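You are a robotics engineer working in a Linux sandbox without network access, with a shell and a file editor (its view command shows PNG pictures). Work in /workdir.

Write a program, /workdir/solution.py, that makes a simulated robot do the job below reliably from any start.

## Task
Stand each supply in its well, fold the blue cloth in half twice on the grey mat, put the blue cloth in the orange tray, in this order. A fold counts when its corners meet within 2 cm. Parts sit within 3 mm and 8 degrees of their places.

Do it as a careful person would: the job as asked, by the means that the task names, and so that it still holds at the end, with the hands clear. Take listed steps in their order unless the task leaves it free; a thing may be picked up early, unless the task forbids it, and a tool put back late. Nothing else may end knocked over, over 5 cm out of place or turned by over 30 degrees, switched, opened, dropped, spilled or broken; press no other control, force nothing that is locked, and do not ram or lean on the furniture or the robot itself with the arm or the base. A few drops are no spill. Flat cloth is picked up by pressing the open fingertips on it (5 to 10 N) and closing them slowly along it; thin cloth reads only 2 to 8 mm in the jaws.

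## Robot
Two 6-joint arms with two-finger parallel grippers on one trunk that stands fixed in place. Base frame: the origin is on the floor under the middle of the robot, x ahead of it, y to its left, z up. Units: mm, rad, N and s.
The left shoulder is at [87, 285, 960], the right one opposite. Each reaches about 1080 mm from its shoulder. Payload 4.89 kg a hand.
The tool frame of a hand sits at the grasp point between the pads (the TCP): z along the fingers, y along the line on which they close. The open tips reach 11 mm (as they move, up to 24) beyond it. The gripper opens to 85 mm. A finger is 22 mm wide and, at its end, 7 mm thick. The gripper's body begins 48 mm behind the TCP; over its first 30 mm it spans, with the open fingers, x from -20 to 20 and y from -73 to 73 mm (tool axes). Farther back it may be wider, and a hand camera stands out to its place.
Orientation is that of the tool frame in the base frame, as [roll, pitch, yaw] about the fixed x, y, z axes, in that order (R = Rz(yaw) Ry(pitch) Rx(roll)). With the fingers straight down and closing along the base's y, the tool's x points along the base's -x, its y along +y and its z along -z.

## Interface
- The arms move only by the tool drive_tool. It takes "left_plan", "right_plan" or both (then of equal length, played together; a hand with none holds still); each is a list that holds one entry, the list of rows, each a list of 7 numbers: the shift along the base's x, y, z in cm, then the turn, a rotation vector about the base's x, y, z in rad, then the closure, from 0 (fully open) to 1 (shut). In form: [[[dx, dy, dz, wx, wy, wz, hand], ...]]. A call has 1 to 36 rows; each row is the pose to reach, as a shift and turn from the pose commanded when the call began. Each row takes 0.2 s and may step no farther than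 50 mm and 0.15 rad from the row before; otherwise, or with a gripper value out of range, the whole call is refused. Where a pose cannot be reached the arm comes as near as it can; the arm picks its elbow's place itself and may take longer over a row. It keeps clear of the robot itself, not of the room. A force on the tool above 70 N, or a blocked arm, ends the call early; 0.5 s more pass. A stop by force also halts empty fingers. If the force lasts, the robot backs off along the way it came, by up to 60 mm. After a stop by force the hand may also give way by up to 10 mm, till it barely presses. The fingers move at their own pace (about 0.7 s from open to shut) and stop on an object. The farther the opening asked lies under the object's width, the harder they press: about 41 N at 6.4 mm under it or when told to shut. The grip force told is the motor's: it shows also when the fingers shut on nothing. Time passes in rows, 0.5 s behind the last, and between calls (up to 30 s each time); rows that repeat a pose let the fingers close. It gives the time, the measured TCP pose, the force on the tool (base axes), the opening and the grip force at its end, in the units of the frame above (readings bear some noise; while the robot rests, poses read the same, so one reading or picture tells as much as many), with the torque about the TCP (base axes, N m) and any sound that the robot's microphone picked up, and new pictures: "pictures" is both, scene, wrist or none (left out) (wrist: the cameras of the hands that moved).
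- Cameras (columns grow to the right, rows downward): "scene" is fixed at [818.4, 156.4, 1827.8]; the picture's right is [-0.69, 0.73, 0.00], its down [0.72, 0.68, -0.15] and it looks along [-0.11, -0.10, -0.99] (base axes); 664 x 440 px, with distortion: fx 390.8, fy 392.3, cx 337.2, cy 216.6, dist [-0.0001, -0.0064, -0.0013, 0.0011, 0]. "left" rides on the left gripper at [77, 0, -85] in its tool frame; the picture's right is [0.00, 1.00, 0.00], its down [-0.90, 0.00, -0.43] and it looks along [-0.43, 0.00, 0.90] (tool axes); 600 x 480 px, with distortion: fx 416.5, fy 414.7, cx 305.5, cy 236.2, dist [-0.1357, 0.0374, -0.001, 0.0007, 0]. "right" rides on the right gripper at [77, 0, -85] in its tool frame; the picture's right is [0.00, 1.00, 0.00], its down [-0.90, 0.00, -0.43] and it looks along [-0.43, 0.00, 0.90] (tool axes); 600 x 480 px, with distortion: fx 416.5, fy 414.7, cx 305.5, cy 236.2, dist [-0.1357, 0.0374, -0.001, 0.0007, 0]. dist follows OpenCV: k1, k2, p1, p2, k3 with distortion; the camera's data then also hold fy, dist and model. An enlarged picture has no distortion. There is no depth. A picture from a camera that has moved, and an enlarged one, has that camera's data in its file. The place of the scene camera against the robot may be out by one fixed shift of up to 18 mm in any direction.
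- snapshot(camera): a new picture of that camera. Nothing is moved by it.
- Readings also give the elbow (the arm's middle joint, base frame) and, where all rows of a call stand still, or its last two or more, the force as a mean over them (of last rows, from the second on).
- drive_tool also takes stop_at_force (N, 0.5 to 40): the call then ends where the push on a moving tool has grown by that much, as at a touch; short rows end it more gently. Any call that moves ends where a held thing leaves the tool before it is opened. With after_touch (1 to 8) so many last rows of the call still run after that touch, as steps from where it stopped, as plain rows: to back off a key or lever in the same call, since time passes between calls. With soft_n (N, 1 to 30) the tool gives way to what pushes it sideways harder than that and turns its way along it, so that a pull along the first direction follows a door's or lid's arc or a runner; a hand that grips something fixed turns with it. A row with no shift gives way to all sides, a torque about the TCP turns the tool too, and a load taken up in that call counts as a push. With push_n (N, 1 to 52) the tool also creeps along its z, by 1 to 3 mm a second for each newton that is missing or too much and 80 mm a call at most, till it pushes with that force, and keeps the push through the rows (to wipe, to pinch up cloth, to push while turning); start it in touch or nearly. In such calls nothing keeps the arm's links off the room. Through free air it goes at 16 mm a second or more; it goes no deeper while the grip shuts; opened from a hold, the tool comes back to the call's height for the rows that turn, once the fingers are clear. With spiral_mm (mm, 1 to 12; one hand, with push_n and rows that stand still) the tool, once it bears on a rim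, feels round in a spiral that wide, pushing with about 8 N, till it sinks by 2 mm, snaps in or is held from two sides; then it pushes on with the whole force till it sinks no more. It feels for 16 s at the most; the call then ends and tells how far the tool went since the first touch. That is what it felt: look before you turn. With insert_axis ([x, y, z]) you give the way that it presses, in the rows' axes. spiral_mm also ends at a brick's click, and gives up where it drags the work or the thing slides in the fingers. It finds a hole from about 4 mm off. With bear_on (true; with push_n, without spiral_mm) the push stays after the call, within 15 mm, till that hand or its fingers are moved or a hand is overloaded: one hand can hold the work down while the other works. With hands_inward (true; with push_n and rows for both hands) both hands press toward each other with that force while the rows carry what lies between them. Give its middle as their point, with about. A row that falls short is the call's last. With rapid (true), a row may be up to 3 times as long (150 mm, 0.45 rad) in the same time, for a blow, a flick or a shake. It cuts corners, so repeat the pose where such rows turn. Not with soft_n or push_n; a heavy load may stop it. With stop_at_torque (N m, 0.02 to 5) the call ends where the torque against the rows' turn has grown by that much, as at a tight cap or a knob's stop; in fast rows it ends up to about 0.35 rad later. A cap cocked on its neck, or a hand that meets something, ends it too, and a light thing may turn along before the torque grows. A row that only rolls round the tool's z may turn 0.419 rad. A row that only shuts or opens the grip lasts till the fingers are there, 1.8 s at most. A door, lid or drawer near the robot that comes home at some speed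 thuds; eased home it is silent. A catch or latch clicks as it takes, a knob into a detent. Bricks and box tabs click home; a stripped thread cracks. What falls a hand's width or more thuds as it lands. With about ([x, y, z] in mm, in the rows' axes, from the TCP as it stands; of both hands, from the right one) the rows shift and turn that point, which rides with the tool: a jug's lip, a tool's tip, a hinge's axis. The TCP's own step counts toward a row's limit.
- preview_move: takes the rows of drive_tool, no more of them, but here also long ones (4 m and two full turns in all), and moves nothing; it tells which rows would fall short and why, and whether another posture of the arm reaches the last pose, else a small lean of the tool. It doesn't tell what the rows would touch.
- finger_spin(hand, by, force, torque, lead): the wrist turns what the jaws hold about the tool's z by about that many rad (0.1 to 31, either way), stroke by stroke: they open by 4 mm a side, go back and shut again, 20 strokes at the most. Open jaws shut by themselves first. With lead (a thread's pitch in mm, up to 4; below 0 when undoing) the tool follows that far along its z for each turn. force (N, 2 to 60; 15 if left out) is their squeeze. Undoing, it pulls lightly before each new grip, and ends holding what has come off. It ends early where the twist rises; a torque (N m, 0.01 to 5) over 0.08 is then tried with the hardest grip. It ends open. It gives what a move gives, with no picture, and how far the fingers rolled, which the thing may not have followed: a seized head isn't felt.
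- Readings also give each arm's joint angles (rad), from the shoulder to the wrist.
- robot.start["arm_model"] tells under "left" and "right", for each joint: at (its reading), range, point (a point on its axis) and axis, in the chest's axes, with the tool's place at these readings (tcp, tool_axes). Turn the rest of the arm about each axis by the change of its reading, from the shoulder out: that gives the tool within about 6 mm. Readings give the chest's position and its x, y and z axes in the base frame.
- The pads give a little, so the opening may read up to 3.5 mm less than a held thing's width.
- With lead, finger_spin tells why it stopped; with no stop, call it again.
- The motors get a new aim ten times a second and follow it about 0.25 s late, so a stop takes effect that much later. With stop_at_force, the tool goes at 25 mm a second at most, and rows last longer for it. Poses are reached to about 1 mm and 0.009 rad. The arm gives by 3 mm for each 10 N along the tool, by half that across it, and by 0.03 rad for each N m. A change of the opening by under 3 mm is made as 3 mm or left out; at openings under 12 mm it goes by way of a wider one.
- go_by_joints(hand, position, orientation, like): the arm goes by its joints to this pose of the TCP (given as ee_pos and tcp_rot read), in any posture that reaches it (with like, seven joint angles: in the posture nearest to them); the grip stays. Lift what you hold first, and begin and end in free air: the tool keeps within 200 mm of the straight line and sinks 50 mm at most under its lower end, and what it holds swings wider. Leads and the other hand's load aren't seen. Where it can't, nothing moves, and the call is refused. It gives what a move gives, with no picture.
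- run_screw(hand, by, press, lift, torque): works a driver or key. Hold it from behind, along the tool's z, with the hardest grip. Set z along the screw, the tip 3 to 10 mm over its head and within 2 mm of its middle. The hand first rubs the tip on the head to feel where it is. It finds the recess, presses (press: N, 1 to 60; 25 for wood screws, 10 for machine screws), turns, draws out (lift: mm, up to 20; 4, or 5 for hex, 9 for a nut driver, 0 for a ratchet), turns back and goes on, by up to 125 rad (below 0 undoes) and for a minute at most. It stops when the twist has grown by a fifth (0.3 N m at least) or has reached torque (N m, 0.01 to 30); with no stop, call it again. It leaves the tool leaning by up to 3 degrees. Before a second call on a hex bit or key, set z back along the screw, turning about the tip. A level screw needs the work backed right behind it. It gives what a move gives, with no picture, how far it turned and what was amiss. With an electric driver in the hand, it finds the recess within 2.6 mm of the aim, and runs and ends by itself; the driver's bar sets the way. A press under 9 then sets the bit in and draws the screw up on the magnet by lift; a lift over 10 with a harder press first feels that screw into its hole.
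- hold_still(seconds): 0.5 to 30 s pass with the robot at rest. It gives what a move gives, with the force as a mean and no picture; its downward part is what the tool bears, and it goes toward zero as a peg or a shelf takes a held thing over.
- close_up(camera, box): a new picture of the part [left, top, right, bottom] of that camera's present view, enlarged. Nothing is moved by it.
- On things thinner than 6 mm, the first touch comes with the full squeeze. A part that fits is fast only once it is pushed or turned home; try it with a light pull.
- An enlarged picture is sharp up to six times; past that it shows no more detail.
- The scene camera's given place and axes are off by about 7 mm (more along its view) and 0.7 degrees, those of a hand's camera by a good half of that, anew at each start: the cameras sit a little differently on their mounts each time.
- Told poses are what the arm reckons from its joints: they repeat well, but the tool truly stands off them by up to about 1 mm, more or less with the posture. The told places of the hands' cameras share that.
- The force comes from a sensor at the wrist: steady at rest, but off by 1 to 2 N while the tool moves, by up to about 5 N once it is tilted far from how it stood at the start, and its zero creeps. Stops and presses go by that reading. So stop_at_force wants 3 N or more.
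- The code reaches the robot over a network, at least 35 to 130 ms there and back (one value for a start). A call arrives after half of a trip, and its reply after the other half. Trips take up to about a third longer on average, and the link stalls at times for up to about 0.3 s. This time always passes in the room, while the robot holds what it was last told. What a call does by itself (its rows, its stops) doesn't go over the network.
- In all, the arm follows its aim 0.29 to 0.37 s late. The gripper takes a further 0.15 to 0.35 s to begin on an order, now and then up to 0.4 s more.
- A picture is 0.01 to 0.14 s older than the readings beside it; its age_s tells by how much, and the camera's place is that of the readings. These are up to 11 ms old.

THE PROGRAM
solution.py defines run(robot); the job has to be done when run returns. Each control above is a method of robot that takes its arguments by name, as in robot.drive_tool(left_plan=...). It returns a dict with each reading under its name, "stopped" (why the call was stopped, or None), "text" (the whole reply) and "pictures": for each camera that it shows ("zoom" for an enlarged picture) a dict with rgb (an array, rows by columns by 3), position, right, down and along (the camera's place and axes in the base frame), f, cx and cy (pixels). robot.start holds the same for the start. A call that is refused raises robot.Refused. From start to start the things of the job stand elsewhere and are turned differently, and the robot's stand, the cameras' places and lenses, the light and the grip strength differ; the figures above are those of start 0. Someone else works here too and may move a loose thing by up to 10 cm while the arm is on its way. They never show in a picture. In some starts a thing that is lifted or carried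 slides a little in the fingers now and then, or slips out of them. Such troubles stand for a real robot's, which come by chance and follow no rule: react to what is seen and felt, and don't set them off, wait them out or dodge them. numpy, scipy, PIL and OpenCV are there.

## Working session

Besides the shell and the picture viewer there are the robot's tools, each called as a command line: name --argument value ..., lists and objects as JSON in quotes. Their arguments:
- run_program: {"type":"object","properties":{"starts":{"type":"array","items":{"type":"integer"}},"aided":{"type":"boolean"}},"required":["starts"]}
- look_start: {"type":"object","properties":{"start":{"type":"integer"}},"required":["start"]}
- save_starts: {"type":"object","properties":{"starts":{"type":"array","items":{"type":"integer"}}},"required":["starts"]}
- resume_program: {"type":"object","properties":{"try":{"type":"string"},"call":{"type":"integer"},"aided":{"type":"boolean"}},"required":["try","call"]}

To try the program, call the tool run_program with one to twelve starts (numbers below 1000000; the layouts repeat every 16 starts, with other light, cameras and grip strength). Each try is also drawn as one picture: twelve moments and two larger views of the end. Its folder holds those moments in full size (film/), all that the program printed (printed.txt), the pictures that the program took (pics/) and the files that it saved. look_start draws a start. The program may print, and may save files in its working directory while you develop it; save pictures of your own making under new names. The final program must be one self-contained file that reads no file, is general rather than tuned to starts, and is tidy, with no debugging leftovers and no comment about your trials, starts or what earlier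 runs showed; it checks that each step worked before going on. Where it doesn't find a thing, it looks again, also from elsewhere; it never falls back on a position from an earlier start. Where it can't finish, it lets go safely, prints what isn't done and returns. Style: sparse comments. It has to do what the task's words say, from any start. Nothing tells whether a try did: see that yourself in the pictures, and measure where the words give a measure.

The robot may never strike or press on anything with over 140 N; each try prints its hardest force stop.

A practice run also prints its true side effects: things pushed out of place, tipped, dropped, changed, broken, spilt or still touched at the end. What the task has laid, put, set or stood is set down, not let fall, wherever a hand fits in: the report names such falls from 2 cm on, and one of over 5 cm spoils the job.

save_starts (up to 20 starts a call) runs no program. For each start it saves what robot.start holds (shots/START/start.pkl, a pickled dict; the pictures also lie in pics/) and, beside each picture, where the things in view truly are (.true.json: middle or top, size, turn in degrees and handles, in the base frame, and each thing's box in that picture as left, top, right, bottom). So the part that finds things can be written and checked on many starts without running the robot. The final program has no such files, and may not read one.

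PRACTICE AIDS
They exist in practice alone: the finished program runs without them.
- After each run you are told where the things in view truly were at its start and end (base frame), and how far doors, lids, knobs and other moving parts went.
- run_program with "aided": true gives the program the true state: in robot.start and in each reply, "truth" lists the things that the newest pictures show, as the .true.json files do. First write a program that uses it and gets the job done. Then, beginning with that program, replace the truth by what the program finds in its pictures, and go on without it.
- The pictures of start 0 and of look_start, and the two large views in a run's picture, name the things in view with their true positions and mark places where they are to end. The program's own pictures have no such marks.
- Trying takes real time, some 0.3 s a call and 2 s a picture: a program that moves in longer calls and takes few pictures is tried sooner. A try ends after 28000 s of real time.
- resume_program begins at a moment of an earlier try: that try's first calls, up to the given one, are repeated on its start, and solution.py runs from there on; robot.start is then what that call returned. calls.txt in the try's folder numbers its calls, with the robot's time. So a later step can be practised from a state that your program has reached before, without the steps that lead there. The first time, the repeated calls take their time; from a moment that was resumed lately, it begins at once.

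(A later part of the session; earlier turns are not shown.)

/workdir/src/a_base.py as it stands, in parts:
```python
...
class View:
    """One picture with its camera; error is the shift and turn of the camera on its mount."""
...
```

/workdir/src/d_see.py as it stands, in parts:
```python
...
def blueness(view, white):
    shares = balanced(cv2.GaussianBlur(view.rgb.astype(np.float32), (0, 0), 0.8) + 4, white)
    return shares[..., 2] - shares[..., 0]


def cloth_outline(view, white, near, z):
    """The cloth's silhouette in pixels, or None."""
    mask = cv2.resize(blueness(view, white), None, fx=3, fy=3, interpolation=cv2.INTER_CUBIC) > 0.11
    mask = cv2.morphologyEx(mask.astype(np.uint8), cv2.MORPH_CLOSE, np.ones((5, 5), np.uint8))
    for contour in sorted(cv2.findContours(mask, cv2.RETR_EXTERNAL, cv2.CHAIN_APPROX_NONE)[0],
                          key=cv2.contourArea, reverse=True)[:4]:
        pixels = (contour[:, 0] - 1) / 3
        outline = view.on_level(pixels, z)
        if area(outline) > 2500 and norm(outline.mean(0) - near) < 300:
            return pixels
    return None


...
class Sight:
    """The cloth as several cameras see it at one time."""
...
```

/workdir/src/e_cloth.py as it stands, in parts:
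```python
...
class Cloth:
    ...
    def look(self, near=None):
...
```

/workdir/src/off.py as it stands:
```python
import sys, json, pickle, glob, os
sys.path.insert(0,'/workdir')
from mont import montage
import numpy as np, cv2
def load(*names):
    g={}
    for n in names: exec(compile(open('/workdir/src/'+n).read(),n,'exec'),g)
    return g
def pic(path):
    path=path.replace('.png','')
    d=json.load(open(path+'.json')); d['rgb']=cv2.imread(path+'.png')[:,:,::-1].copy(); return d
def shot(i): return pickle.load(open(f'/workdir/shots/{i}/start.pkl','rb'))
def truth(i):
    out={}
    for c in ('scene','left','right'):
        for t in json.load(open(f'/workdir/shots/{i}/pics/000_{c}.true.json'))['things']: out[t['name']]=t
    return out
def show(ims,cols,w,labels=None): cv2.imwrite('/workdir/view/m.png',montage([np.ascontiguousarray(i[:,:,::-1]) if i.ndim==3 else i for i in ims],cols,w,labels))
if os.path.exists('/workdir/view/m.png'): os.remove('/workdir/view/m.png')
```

View /workdir/view/m.png

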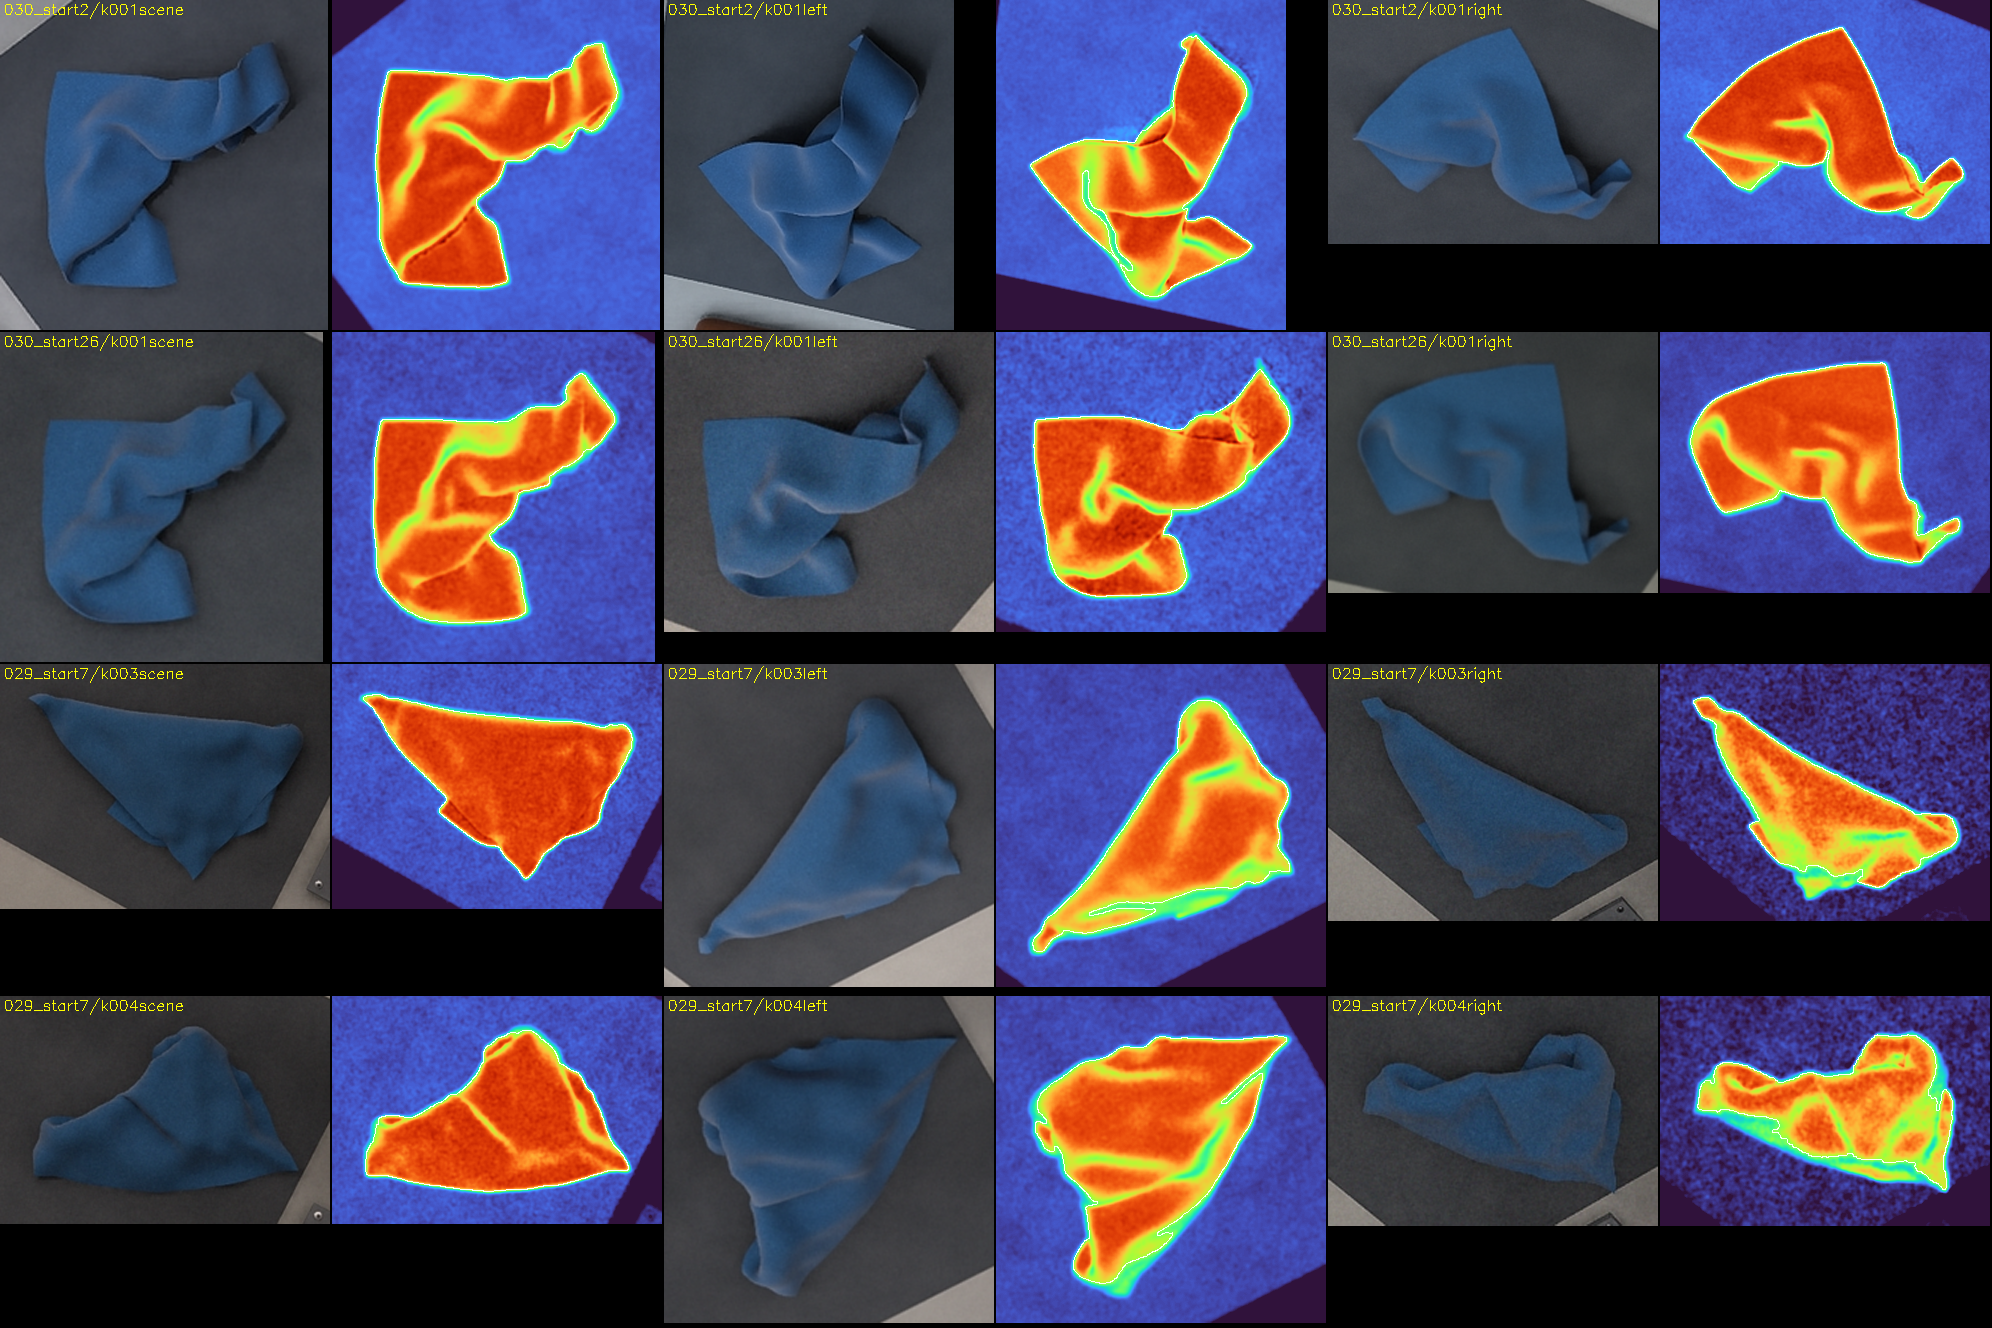

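```bash
cd /workdir && python3 - <<'EOF'
p='src/d_see.py'; s=open(p).read()
old=s[s.index("    mask = cv2.resize(blueness(view, white)"):s.index("    for contour in sorted(")]
new='''    blue = blueness(view, white)
    lead = blue - np.maximum(0.48 * ndimage.maximum_filter(blue, 5), 0.05)
    mask = np.uint8(cv2.resize(lead, None, fx=3, fy=3, interpolation=cv2.INTER_CUBIC) > 0)
    mask = cv2.morphologyEx(mask, cv2.MORPH_CLOSE, cv2.getStructuringElement(cv2.MORPH_ELLIPSE, (15, 15)))
'''
s=s.replace(old,new); open(p,'w').write(s)
EOF
cat > /tmp/ds.py <<'EOF'
import sys; sys.path.insert(0,'/workdir/src')
from off import *
g=load('a_base.py','b_plan.py','c_room.py','d_see.py','e_cloth.py','dbg.py'); globals().update(g)
from multiprocessing import Pool
def one(f):
    d=pickle.load(open(f,'rb'))
    if len(d)<5 or not d[4]: return None
    vs,wh,near,z,t,*_=d
    S=Sight([View(*x) for x in vs],wh,near,z)
    return f,S.outlines,[v.camera for v in S.views],t,S.views[0].pos
if __name__=='__main__':
    r=[x for x in Pool(8).map(one,sorted(glob.glob('/workdir/runs/*/k*look.pkl'))) if x]
    pickle.dump(r,open('/tmp/ds.pkl','wb'))
    import collections
    print(len(r),collections.Counter(x[0].split('/')[3][:3] for x in r)); print(np.histogram([x[3]['lies_open'] for x in r],10,(0,1))[0])
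    print(sorted({tuple(x[4].round(-1)) for x in r}.__iter__().__next__() for _ in [0]))
    for i in range(16): print(i,np.round(shot(i)['pictures']['scene']['position']),end=' ')
EOF
nproc; time python3 /tmp/ds.py
```

```text
2
419 Counter({'022': 200, '029': 85, '030': 69, '028': 65})
[ 0  1 72 67 43 56 30 20 47 83]
[(np.float64(840.0), np.float64(250.0), np.float64(1800.0))]
0 [ 818.  156. 1828.] 1 [ 924. -196. 2153.] 2 [ 766.  -80. 1832.] 3 [ 830.  243. 1809.] 4 [ 468. -502. 2043.] 5 [ 648.  304. 1779.] 6 [1046.   57. 1758.] 7 [ 970.   97. 1784.] 8 [ 584.   32. 1864.] 9 [ 709.  245. 1802.] 10 [ 834.   59. 1801.] 11 [ 924. -140. 1816.] 12 [ 917. -253. 1802.] 13 [ 792.  -23. 1830.] 14 [ 601. -317. 1768.] 15 [ 855.  133. 1853.] 
real	0m21.827s
user	0m41.385s
sys	0m0.815s
```

```bash
cd /workdir && ls && wc -l src/*.py && cat src/a_base.py
```

```text
__pycache__
build.sh
cv.py
kv.py
lg.py
mont.py
pics
runs
seq.py
shots
sm.sh
solution.py
src
start0
variants.txt
view
   294 src/a_base.py
   129 src/b_plan.py
   198 src/c_room.py
   169 src/d_see.py
    79 src/dbg.py
   387 src/e_cloth.py
    27 src/exp.py
    20 src/exp_fold.py
    31 src/exp_loop.py
    11 src/kin_test.py
    13 src/logwrap.py
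    19 src/off.py
   387 src/old2_e_cloth.py
   213 src/old_base.py
    66 src/old_dbg.py
   288 src/old_e_cloth.py
   116 src/x_edge.py
  2447 total
"""Stands the supplies in their wells, folds the cloth twice on the mat and lays it in the tray.

A pose is six numbers: the point between the shut fingertips, the yaw (the hand camera sits behind
that direction) and the lean, a level vector toward which the fingers tip.
"""
from collections import namedtuple
from itertools import combinations, islice, permutations, product

import cv2
import numpy as np
from scipy import ndimage, optimize
from scipy.spatial.distance import cdist
from scipy.spatial.transform import Rotation as Rot

HANDS = ("left", "right")
OTHER = {"left": "right", "right": "left"}
FULL_OPENING = 85.0
TIP = 24.0
CAMERA_PLACE = np.array([77.0, 0.0, -85.0])
CAMERA_TILT = 0.445


class Failure(Exception):
    pass


# ---------------------------------------------------------------- geometry

def norm(v):
    return float(np.linalg.norm(v))


def unit(v):
    return np.asarray(v, float) / max(norm(v), 1e-9)


def heading(v):
    return float(np.arctan2(v[1], v[0]))


def along(angle):
    return np.array([np.cos(angle), np.sin(angle)])


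def across(v):
    return np.array([-v[1], v[0]])


def turned(v, angle):
    return v[0] * along(angle) + v[1] * across(along(angle))


def wrap(angle, period=2 * np.pi):
    return (angle + period / 2) % period - period / 2


def at(xy, z):
    xy = np.asarray(xy, float)
    return np.concatenate([xy[..., :2], np.broadcast_to(z, xy.shape[:-1])[..., None]], -1)


def make_pose(point, yaw, lean=(0.0, 0.0)):
    return np.array([*point, yaw, *lean], float)


def shifted(pose, shift):
    return pose + np.r_[shift, np.zeros(6 - len(shift))]


def raised(pose, height):
    return shifted(pose, [0.0, 0.0, height])


def tool_frame(pose):
    """TCP and tool axes of a pose."""
    lean = cv2.Rodrigues(np.array([pose[5], -pose[4], 0.0]))[0]
    c, s = along(pose[3])
    axes = lean @ np.array([[-c, -s, 0.0], [-s, c, 0.0], [0.0, 0.0, -1.0]])
    return pose[:3] - TIP * axes[:, 2], axes


def tip_retreat(opening):
    """How far the opened fingertips stand behind the shut ones."""
    return 57.15 - np.sqrt(57.15 ** 2 - (opening / 2 - 5.9) ** 2)


class View:
    """One picture with its camera; error is the shift and turn of the camera on its mount."""

    def __init__(self, picture, camera, error=np.zeros(6)):
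        self.picture, self.camera = picture, camera
        self.rgb = np.ascontiguousarray(picture["rgb"])
        axes = np.array([picture[k] for k in ("right", "down", "along")], float)
        self.pos = np.array(picture["position"], float) + error[:3] @ axes
        self.axes = cv2.Rodrigues(np.array(error[3:], float))[0] @ axes
        self.f = np.array([picture["f"], picture.get("fy", picture["f"])], float)
        self.c = np.array([picture["cx"], picture["cy"]], float)
        self.dist = np.array(picture.get("dist", np.zeros(5)), float)
        self.size = np.array(self.rgb.shape[1::-1])

    def project(self, points):
        q = (np.asarray(points, float) - self.pos) @ self.axes.T
        depth = np.maximum(q[..., 2], 1.0)
        x, y = q[..., 0] / depth, q[..., 1] / depth
        k1, k2, p1, p2, k3 = self.dist
        r = np.minimum(x * x + y * y, 1.5)
        gain = 1 + r * (k1 + r * (k2 + r * k3))
        u = x * gain + 2 * p1 * x * y + p2 * (r + 2 * x * x)
        v = y * gain + 2 * p2 * x * y + p1 * (r + 2 * y * y)
        return np.stack([u, v], -1) * self.f + self.c

    def rays(self, pixels):
        pixels = np.asarray(pixels, float)
        flat = ((pixels - self.c) / self.f).reshape(-1, 1, 2)
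        if self.dist.any():
            flat = cv2.undistortPoints(flat, np.eye(3), self.dist)
        rays = np.c_[flat[:, 0], np.ones(len(flat))] @ self.axes
        return rays.reshape(pixels.shape[:-1] + (3,))

    def on_level(self, pixels, z):
        rays = self.rays(pixels)
        return (self.pos + rays * ((z - self.pos[2]) / rays[..., 2:]))[..., :2]

    def shows(self, points, margin=3):
        pixels = self.project(points)
        return ((pixels >= margin) & (pixels < self.size - margin)).all(-1)

    def sample(self, points, image=None):
        """The picture at a two-dimensional array of points; zero outside it."""
        pixels = np.clip(self.project(points), -9, 9999).astype(np.float32)
        image = (self.rgb if image is None else image).astype(np.float32)
        return cv2.remap(image, pixels[..., 0], pixels[..., 1], cv2.INTER_LINEAR)


class Grid:
    """A square map of a level plane."""

    def __init__(self, centre, half, step, angle=0.0):
        self.step = step
        self.axes = np.array([along(angle), across(along(angle))])
        self.origin = np.asarray(centre, float)[:2] - half * self.axes.sum(0)
        count = int(2 * half / step) + 1
        self.points = self.place(np.stack(np.meshgrid(np.arange(count), np.arange(count)), -1))

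    def place(self, cells):
        return self.origin + np.asarray(cells, float) * self.step @ self.axes

    def cell(self, xy):
        return (np.asarray(xy, float)[..., :2] - self.origin) @ self.axes.T / self.step


# ---------------------------------------------------------------- the robot

class Arm:
    """What one arm can reach, and the room that it takes."""

    def __init__(self, start, hand):
        model = start["arm_model"][hand]
        point, axis, tcp = (np.array(model[k], float) for k in ("point", "axis", "tcp"))
        side = axis[1]
        self.base = np.array(start["chest position"]) + point[0] @ np.array(start["chest axes"])
        self.offset = (tcp - point[0]) @ side
        self.upper, self.fore = (norm(np.cross(point[j] - point[i], side)) for i, j in ((1, 3), (3, 4)))
        self.wrist = abs((point[6] - point[5]) @ axis[5])
        self.tool = abs((tcp - point[5]) @ axis[6])

    def wrist_frame(self, pos, axes):
        z = axes[:, 2]
        centre = pos - self.tool * z - self.base
        turn = heading(centre) - np.arcsin(np.clip(self.offset / norm(centre[:2]), -1, 1))
        side = np.array([-np.sin(turn), np.cos(turn), 0.0])
        ahead = unit([-z[2] * side[1], z[2] * side[0], z[0] * side[1] - z[1] * side[0]])
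        return centre - self.wrist * ahead - self.offset * side, side, ahead, turn

    def unwound(self, pose):
        """The same pose with its yaw inside the last joint's range."""
        turn = self.wrist_frame(*tool_frame(pose))[3]
        return make_pose(pose[:3], turn + wrap(pose[3] - turn), pose[4:])

    def spare(self, pose):
        """Margin to the arm's limits, about in mm."""
        pos, axes = tool_frame(pose)
        wrist, side, ahead, turn = self.wrist_frame(pos, axes)
        roll = np.arctan2(-axes[:, 1] @ ahead, -axes[:, 0] @ ahead)
        roll = pose[3] - turn + wrap(roll - pose[3] + turn)
        return min(self.upper + self.fore - norm(wrist), norm(wrist) - 200,
                   200 * (2.95 - abs(roll)), 500 * (0.92 - abs(axes[:, 2] @ side)))

    def balls(self, pose):
        """Rows of centre and radius; the last nine are the fingers."""
        pos, axes = tool_frame(pose)
        wrist, side, ahead, _ = self.wrist_frame(pos, axes)
        far = min(norm(wrist), self.upper + self.fore - 1)
        out = (self.upper ** 2 - self.fore ** 2 + far ** 2) / (2 * far)
        w = unit(wrist)
        over = np.array([-w[2] * side[1], w[2] * side[0], w[0] * side[1] - w[1] * side[0]])
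        elbow = w * out + over * np.sqrt(max(self.upper ** 2 - out ** 2, 0))
        inward = self.offset * side
        arm = np.array([(inward, elbow + inward), (elbow - 0.3 * inward, elbow + 1.1 * inward), (elbow, wrist),
                        (wrist - 0.15 * inward, wrist + inward),
                        (wrist + inward - 20 * ahead, wrist + inward + self.wrist * ahead)]) + self.base
        hand = np.array([((0, 0, -self.tool - 20), (0, 0, -85)), ((-45, 0, -130), (85, 0, -100)),
                         ((0, -45, -65), (0, 45, -65)), ((0, 0, -50), (0, 0, 5))]) @ axes.T + pos
        ends = np.vstack([arm, hand])
        part = np.linspace(0, 1, 9)[:, None]
        centres = ends[:, :1] * (1 - part) + ends[:, 1:] * part
        return np.c_[centres.reshape(-1, 3), np.repeat([62, 64, 46, 48, 48, 48, 30, 26, 20], 9)]


def gap(one, other):
    return float((cdist(one[:, :3], other[:, :3]) - one[:, 3:] - other[:, 3]).min(initial=np.inf))


class Body:
    """Motion in absolute poses, readings and pictures."""

    def __init__(self, robot):
        self.robot = robot
        self.state = robot.start
        self.arm = {h: Arm(robot.start, h) for h in HANDS}
        self.aim = {h: self.pose(h) for h in HANDS}
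        self.opening = {h: min(self.width(h), FULL_OPENING) for h in HANDS}
        self.error = {camera: np.zeros(6) for camera in HANDS + ("scene",)}

    def pose(self, hand):
        axes = Rot.from_euler("xyz", self.state[hand + "_tcp_rot"]).as_matrix()
        z = axes[:, 2]
        lean = unit(z[:2]) * np.arctan2(norm(z[:2]), -z[2])
        yaw = heading(Rot.from_rotvec([-lean[1], lean[0], 0.0]).apply(-axes[:, 0]))
        return self.arm[hand].unwound(make_pose(np.array(self.state[hand + "_ee_pos"]) + TIP * z, yaw, lean))

    def width(self, hand):
        return self.state[hand + "_gripper_width"]

    def force(self, hand):
        return np.array(self.state[hand + "_ft_force"], float)

    def play(self, poses, openings, **options):
        """Runs one row for each pose and opening; tells why it stopped early, if it did."""
        count = len(next(iter(poses.values())))
        for first in range(0, count, 36):
            last = min(first + 36, count)
            call = dict(options)
            for hand in poses:
                pos, axes = tool_frame(self.aim[hand])
                rows = []
                for pose, opening in zip(poses[hand][first:last], openings[hand][first:last]):
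                    to, to_axes = tool_frame(pose)
                    row = (*(to - pos) / 10, *Rot.from_matrix(to_axes @ axes.T).as_rotvec(),
                           np.clip(1 - opening / FULL_OPENING, 0, 1))
                    rows.append([float(v) for v in row])
                call[hand + "_plan"] = [rows]
            self.state = self.robot.drive_tool(**call)
            stopped = self.state["stopped"] or ("out of reach" if "out of reach" in self.state["text"] else None)
            for hand in poses:
                self.opening[hand] = openings[hand][last - 1]
                yielded = stopped or "push_n" in options or "soft_n" in options
                self.aim[hand] = self.pose(hand) if yielded else poses[hand][last - 1]
            if stopped:
                return stopped
        return None

    def follow(self, *frames, speed=220.0, opening=None, dwell=0, **options):
        """Moves through frames, each a pose for the same one or two hands."""
        poses = {h: [self.aim[h]] for h in frames[0]}
        for frame in frames:
            steps = {h: frame[h] - poses[h][-1] for h in poses}
            seconds = max(max(norm(s[:3]) / speed, (abs(s[3]) + norm(s[4:])) / 0.68) for s in steps.values())
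            count = max(1, int(np.ceil(5 * seconds)))
            for hand, step in steps.items():
                poses[hand] += [frame[hand] - step * k / count for k in reversed(range(count))]
        poses = {h: rows[1:] + rows[-1:] * dwell for h, rows in poses.items()}
        openings = {h: [self.opening[h] if opening is None else opening] * len(poses[h]) for h in poses}
        return self.play(poses, openings, **options)

    def move(self, hand, *poses, **options):
        return self.follow(*({hand: pose} for pose in poses), **options)

    def grip(self, hands, *openings, **options):
        return self.play({h: [self.aim[h]] * len(openings) for h in hands}, {h: openings for h in hands}, **options)

    def look(self, camera):
        return View(self.robot.snapshot(camera=camera)["pictures"][camera], camera, self.error[camera])

    def enlarge(self, view, points):
        """A close-up of the part of a camera's present view that holds the points."""
        pixels = view.project(points)
        low, high = pixels.min(0), pixels.max(0)
        half = view.size * np.clip(((high - low) / view.size).max(), 1 / 6, 1) / 2
        centre = np.clip((low + high) / 2, half, view.size - half)
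        box = [int(round(v)) for v in (*(centre - half), *(centre + half))]
        picture = self.robot.close_up(camera=view.camera, box=box)["pictures"]["zoom"]
        return View(picture, view.camera, self.error[view.camera])
```

```bash
cd /workdir && cat src/b_plan.py src/c_room.py
```

```text
# ---------------------------------------------------------------- planning

# Where a hand is wanted, with the lean along and across its yaw that it would like. With level, the lean
# across is kept. With a stroke, the fingertips' lower edge comes to the point by that way along the surface.
Wish = namedtuple("Wish", "point yaw tilt level stroke", defaults=((0.0, 0.0), False, None))
PAD_HALF_WIDTH = 10.0


class Planner:
    """Finds leans and ways that are in reach and keep clear of the table, the things and the other arm."""

    def __init__(self, body, table):
        self.body = body
        self.table = table
        self.front = np.zeros(3)
        self.things = np.zeros((0, 4))
        self.random = np.random.default_rng(0)

    def clear(self, hand, pose, spare=12.0):
        """The arm's balls if it can take the pose, else None."""
        arm = self.body.arm[hand]
        if arm.spare(pose) < spare:
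            return None
        balls = arm.balls(pose)
        away = np.hypot(np.maximum(self.front[2] - balls[:, :2] @ self.front[:2], 0), np.maximum(balls[:, 2] - self.table, 0))
        if (away - balls[:, 3])[:-9].min() < 20:
            return None
        return balls if gap(balls, self.things) > 0 else None

    def choices(self, hand, wish, before):
        """Yields cost, pose and balls of the leans that the arm can take, cheapest first."""
        way = along(wish.yaw)
        more = np.array(list(product(np.arange(-7, 8) * 0.09, [0.0] if wish.level else np.arange(-5, 6) * 0.14)))
        leans = (more + wish.tilt) @ [way, across(way)]
        costs = more ** 2 @ [3.0, 1.0] + (0 if before is None else 0.3 * ((leans - before[4:]) ** 2).sum(1))
        for i in np.argsort(costs):
            pose, size = make_pose(wish.point, wish.yaw, leans[i]), norm(leans[i])
            if size > max(0.85, norm(wish.tilt) + 0.05):
                continue
            poses = [pose]
            if wish.stroke is not None:
                tilt = leans[i] @ way
                pose = shifted(pose, PAD_HALF_WIDTH * at(way * np.clip(tilt / 0.3, -0.7, 0.7), abs(tilt)))
                poses = [pose, shifted(pose, -wish.stroke)]
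            balls = [self.clear(hand, p) for p in poses]
            if all(b is not None for b in balls):
                yield costs[i], pose, np.vstack(balls)

    def frame(self, wishes, before=None):
        """The cheapest poses for the wishes, with their cost. A hand with no wish is drawn back."""
        sources = [self.choices(h, wishes[h], before and before[h]) if h in wishes
                   else iter([(0.0, None, self.body.arm[h].balls(self.drawn_back(h)))]) for h in HANDS]
        lists = [[], []]
        for count in (1, 14):
            for found, source in zip(lists, sources):
                found += islice(source, count)
                if not found:
                    return np.inf, None
            for pair in sorted(product(*lists), key=lambda pair: pair[0][0] + pair[1][0]):
                if gap(pair[0][2], pair[1][2]) > 14:
                    poses = {h: choice[1] for h, choice in zip(HANDS, pair) if h in wishes}
                    if before is None or self.passable(before, poses):
                        return pair[0][0] + pair[1][0], poses
        return np.inf, None

    def frames(self, steps, before=None, limit=np.inf):
        total, frames = 0.0, []
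        for wishes in steps:
            cost, before = self.frame(wishes, before)
            total += cost
            if total >= limit:
                return np.inf, None
            frames.append(before)
        return total, frames

    def passable(self, start, end):
        start, end = {**self.body.aim, **start}, {**self.body.aim, **end}
        count = int(max(norm((end[h] - start[h]) * [1, 1, 1, 120, 250, 250]) for h in HANDS) / 35) + 2
        least = min(6.0, gap(*(self.body.arm[h].balls(start[h]) for h in HANDS)))
        for part in np.arange(count, 0, -1) / count:
            balls = [self.clear(h, start[h] + (end[h] - start[h]) * part, 4.0) for h in HANDS]
            if any(b is None for b in balls) or gap(*balls) < least:
                return False
        return True

    def routes(self, start, goal):
        high = [{h: raised(f[h], max(0.0, self.table + 190 - f[h][2])) for h in goal} for f in (start, goal)]
        drawn = {h: self.drawn_back(h) for h in goal}
        yield from ([], high[1:], high[:1], high)
        for h, k in product(goal, repeat=2):
            yield [high[0], {**high[0], h: high[1][h]}, high[1]]
            yield [high[0], {**high[0], h: drawn[h]}, drawn, {**drawn, k: high[1][k]}, high[1]]
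        for _ in range(150):
            yield [{h: f[h] + (drawn[h] - f[h]) * self.random.random(6) * self.random.random() for h in goal} for f in high]

    def travel(self, goal, opening=None):
        """Takes empty hands to the goal: straight if that is clear, else higher up or by a detour."""
        body = self.body
        for _ in range(3):
            start = {h: body.aim[h] for h in goal}
            for route in self.routes(start, goal):
                if all(self.passable(a, b) for a, b in zip([start] + route, route + [goal])):
                    if not body.follow(*route, goal, opening=opening, dwell=1):
                        return True
                    break
            note("TRAVEL TROUBLE", body.state["text"][:200], start, goal)
            for hand in goal:
                body.move(hand, shifted(body.aim[hand], at(50 * unit((self.drawn_back(hand) - body.aim[hand])[:2]), 25)))
        return False

    def approach(self, frame, opening):
        """Brings the hands to the frame; a hand that has no part in it is drawn back."""
        return self.travel({h: frame[h] if h in frame else self.drawn_back(h) for h in HANDS}, opening)

    def drawn_back(self, hand):
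        return make_pose(self.body.arm[hand].base + [430.0, 0.0, 80.0], 0.0)

    def park(self, hands=HANDS):
        return self.travel({h: self.drawn_back(h) for h in hands})

    def camera_pose(self, hand, target, bearing, slant, distance, above=0.0, roll=0.0):
        """A pose from which the hand camera sees the target, that angle above the picture's middle."""
        sight = at(along(bearing) * np.sin(slant), -np.cos(slant))
        pose = make_pose(np.zeros(3), bearing, along(bearing) * (slant + above - CAMERA_TILT))
        axes = tool_frame(pose)[1]
        pose[:3] = target - distance * sight - axes @ CAMERA_PLACE + TIP * axes[:, 2]
        return self.body.arm[hand].unwound(pose)


# ---------------------------------------------------------------- the bench

USUAL_TABLE_HEIGHT = 740.0
MAT_HALF = np.array([175.0, 180.0])
MAT_THICKNESS = 2.0


def balanced(rgb, white):
    """Shares of red, green and blue, with the given colour as neutral."""
    rgb = (np.asarray(rgb, np.float32) + 2) / (white + 2)
    return rgb / rgb.sum(-1, keepdims=True)


def blobs(mask, least=1):
    """The mask's connected parts, largest first."""
    count, labels, stats, _ = cv2.connectedComponentsWithStats(mask.astype(np.uint8))
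    order = sorted(range(1, count), key=lambda i: -stats[i, cv2.CC_STAT_AREA])
    return [labels == i for i in order if stats[i, cv2.CC_STAT_AREA] >= least]


def find_mat(view, z):
    """Middle and direction of the dark square on the light table."""
    centre = view.on_level(view.c, z)
    best = (0.0, None, None)
    for angle in heading(centre) + np.radians(np.arange(-45, 45, 2.0)):
        grid = Grid(centre, 750, 5.0, angle)
        grey = np.log(view.sample(at(grid.points, z)).min(-1) + 10)
        sides = []
        for axis, sign in product((0, 1), (1, -1)):
            rise = np.roll(grey, -2 * sign, 1 - axis) - np.roll(grey, 2 * sign, 1 - axis)
            rise = ndimage.uniform_filter1d(np.clip(rise, -0.3, 0.6), 64, axis)
            sides.append(np.roll(rise, -sign * int(MAT_HALF[axis] / grid.step), 1 - axis))
        score = cv2.blur(np.mean(sides, 0), (3, 3))
        row, column = np.unravel_index(score.argmax(), score.shape)
        if score[row, column] > best[0]:
            best = (score[row, column], grid.points[row, column], angle)
    score, middle, angle = best
    if score < 0.36:
        return None
    return middle, heading(middle) + wrap(angle - heading(middle), np.pi / 2)


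def mat_edges(view, middle, angle, z, search):
    """Pixels on each side of the mat, as {side: pixels}."""
    found = {}
    out = np.arange(-search - 6, search + 6.1, 0.5)
    spots = np.linspace(-160, 160, 41)
    for side in range(4):
        normal = along(angle + side * np.pi / 2)
        foot = middle + normal * MAT_HALF[side % 2] + np.outer(spots, across(normal))
        points = at(foot[:, None] + out[:, None] * normal, z)
        rgb = sum(view.sample(points + at(across(normal) * k, 0)) for k in (-2, -1, 0, 1, 2)) / 5
        grey = ndimage.gaussian_filter1d(rgb.mean(-1), 2.5, axis=1)
        rise = np.gradient(grey, axis=1)
        peak = 12 + rise[:, 12:-12].argmax(1)
        rows = np.arange(len(spots))
        inner, outer = rgb[rows, peak - 11], rgb[rows, peak + 11]
        ratio = outer.mean(1) / (inner.mean(1) + 1)
        good = (ratio > 1.45) & (ratio < 3.2) & (abs(balanced(inner, outer) - 1 / 3).max(1) < 0.06)
        good &= view.shows(points[rows, peak - 11]) & view.shows(points[rows, peak + 11])
        a, b, c = (rise[rows, peak + k] for k in (-1, 0, 1))
        offset = out[peak] + np.clip(0.25 * (a - c) / np.minimum(a - 2 * b + c, -1e-6), -0.5, 0.5)
        agree = np.zeros(len(spots), bool)
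        for i, j in combinations(np.flatnonzero(good)[::2], 2):
            line = offset[i] + (offset[j] - offset[i]) * (spots - spots[i]) / (spots[j] - spots[i])
            near = good & (abs(offset - line) < 0.9)
            agree = near if near.sum() > agree.sum() else agree
        if agree.sum() >= 9:
            found[side] = view.project(at(foot + offset[:, None] * normal, z))[agree]
    return found


def adjust(views, mat, height_doubt):
    """Fits the mat (x, y, z, angle, half sides) and each camera's mounting error to the mat's edges."""
    cameras = sorted({view.camera for view in views})
    doubt = [60.0, 60.0, height_doubt, 0.1, 0.3, 0.3]
    for camera in cameras:
        doubt += [14.0] * 3 + [0.012] * 3 if camera == "scene" else [3.5] * 3 + [0.006] * 3
    doubt = np.array(doubt)
    first = np.r_[mat, np.zeros(6 * len(cameras))]

    def unpack(x):
        values = first + x * doubt
        errors = dict(zip(cameras, values[6:].reshape(-1, 6)))
        return values[:6], errors, [View(v.picture, v.camera, errors[v.camera]) for v in views]

    def misses(x):
        fit, _, moved = unpack(x)
        return np.concatenate([
            (view.on_level(pixels, fit[2]) - fit[:2]) @ along(fit[3] + side * np.pi / 2) - fit[4 + side % 2]
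            for view, sides in zip(moved, edges) for side, pixels in sides.items()])

    x = np.zeros(len(first))
    for search in (34, 10, 4):
        fit, _, moved = unpack(x)
        edges = [mat_edges(view, fit[:2], fit[3], fit[2], search) for view in moved]
        if not any(edges):
            raise Failure("the mat's edges are not visible")
        x = optimize.least_squares(lambda x: np.r_[misses(x) / 0.8, x], x, loss="soft_l1", f_scale=2.0).x
    return unpack(x)[:2] + (float(np.median(abs(misses(x)))),)


class Bench:
    """Where the mat and the table are, and from where they are watched."""

    def __init__(self, body):
        self.body = body
        self.plan = Planner(body, USUAL_TABLE_HEIGHT)
        self.z = USUAL_TABLE_HEIGHT + MAT_THICKNESS
        self.scene = body.look("scene")
        found = find_mat(self.scene, self.z)
        if found is None:
            self.plan.park()
            self.scene = body.look("scene")
            found = find_mat(self.scene, self.z)
        if found is None:
            raise Failure("the mat was not found")
        self.middle, self.angle = found
        self.posts = self.lookouts()

    @property
    def table(self):
        return self.z - MAT_THICKNESS

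    def square(self, centre, half, z):
        return at([centre + turned(np.multiply(s, half), self.angle) for s in product((-1, 1), repeat=2)], z)

    def shade(self, balls, points):
        """The share of the points that the balls hide from the scene camera."""
        sights = points - self.scene.pos
        sights /= np.linalg.norm(sights, axis=1, keepdims=True)
        centres = balls[:, :3] - self.scene.pos
        apart = (centres ** 2).sum(1) - (sights @ centres.T) ** 2
        return float((apart < (balls[:, 3] + 15) ** 2).any(1).mean())

    def lookouts(self):
        """A pose for each hand that looks at the mat without hiding it."""
        area = at(Grid(self.middle, 210, 35.0, self.angle).points.reshape(-1, 2), self.z)
        lists = []
        for hand in HANDS:
            arm = self.body.arm[hand]
            straight = heading(self.middle - arm.base[:2]) + 0.3 * np.sign(arm.offset)
            found = []
            for swing, slant in product(np.arange(-5, 6) * 0.2, (0.5, 0.62, 0.75)):
                pose = self.plan.camera_pose(hand, at(self.middle, self.z), straight + swing, slant, 490, 0.1)
                balls = self.plan.clear(hand, pose, 25)
                if balls is not None:
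                    found.append((30 * self.shade(balls, area) + swing ** 2 + 2 * slant, pose, balls))
            lists.append(found)
        for pair in sorted(product(*lists), key=lambda pair: pair[0][0] + pair[1][0]):
            if gap(pair[0][2], pair[1][2]) > 110:
                return {h: choice[1] for h, choice in zip(HANDS, pair)}
        raise Failure("the hands cannot look at the mat")

    def stand_back(self):
        if not self.plan.travel(self.posts, FULL_OPENING):
            raise Failure("the arms cannot get clear")

    def calibrate(self):
        """Views the mat from several sides and corrects the cameras by it."""
        body, plan = self.body, self.plan
        self.stand_back()
        self.watch = [self.scene] + [body.look(h) for h in HANDS]
        views = [body.enlarge(self.scene, self.square(self.middle, 195, self.z))] + self.watch[1:]
        if QUICK: return self.refit(views, 0.5)
        self.refit(views, 40.0)
        for hand in HANDS:
            for swings in ((1.9, 1.6, 1.3, 1.0, 0.7, 0.4), (-1.9, -1.6, -1.3, -1.0, -0.7, -0.4)):
                for swing, slant in product(swings, (0.35, 0.2, 0.5)):
                    target = at(self.middle - 40 * along(self.angle), self.z)
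                    pose = plan.camera_pose(hand, target, self.posts[hand][3] + swing, slant, 400, 0.05)
                    balls = plan.clear(hand, pose)
                    other = body.arm[OTHER[hand]].balls(body.aim[OTHER[hand]])
                    if balls is not None and gap(balls, other) > 40 and plan.travel({hand: pose}):
                        body.grip([hand], FULL_OPENING)
                        views.append(body.look(hand))
                        break
            self.stand_back()
        self.views = views
        self.refit(views, 40.0)

    def refit(self, views, height_doubt):
        mat, errors, miss = adjust(views, np.r_[self.middle, self.z, self.angle, MAT_HALF], height_doubt)
        note("mat", mat, miss, errors)
        if miss > 1.0:
            raise Failure("the cameras do not agree on the mat")
        self.middle, self.z, self.angle = mat[:2], mat[2], mat[3]
        self.plan.table = self.table
        self.plan.front = np.r_[along(self.angle), self.middle @ along(self.angle) - 215]
        self.body.error.update(errors)
        self.scene = View(self.scene.picture, "scene", errors["scene"])
        self.white = {view.camera: self.mat_colour(view) for view in views}

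    def mat_colour(self, view):
        points = at(Grid(self.middle, 150, 6.0, self.angle).points, self.z)
        return np.median(view.sample(points)[view.shows(points)], 0)
```

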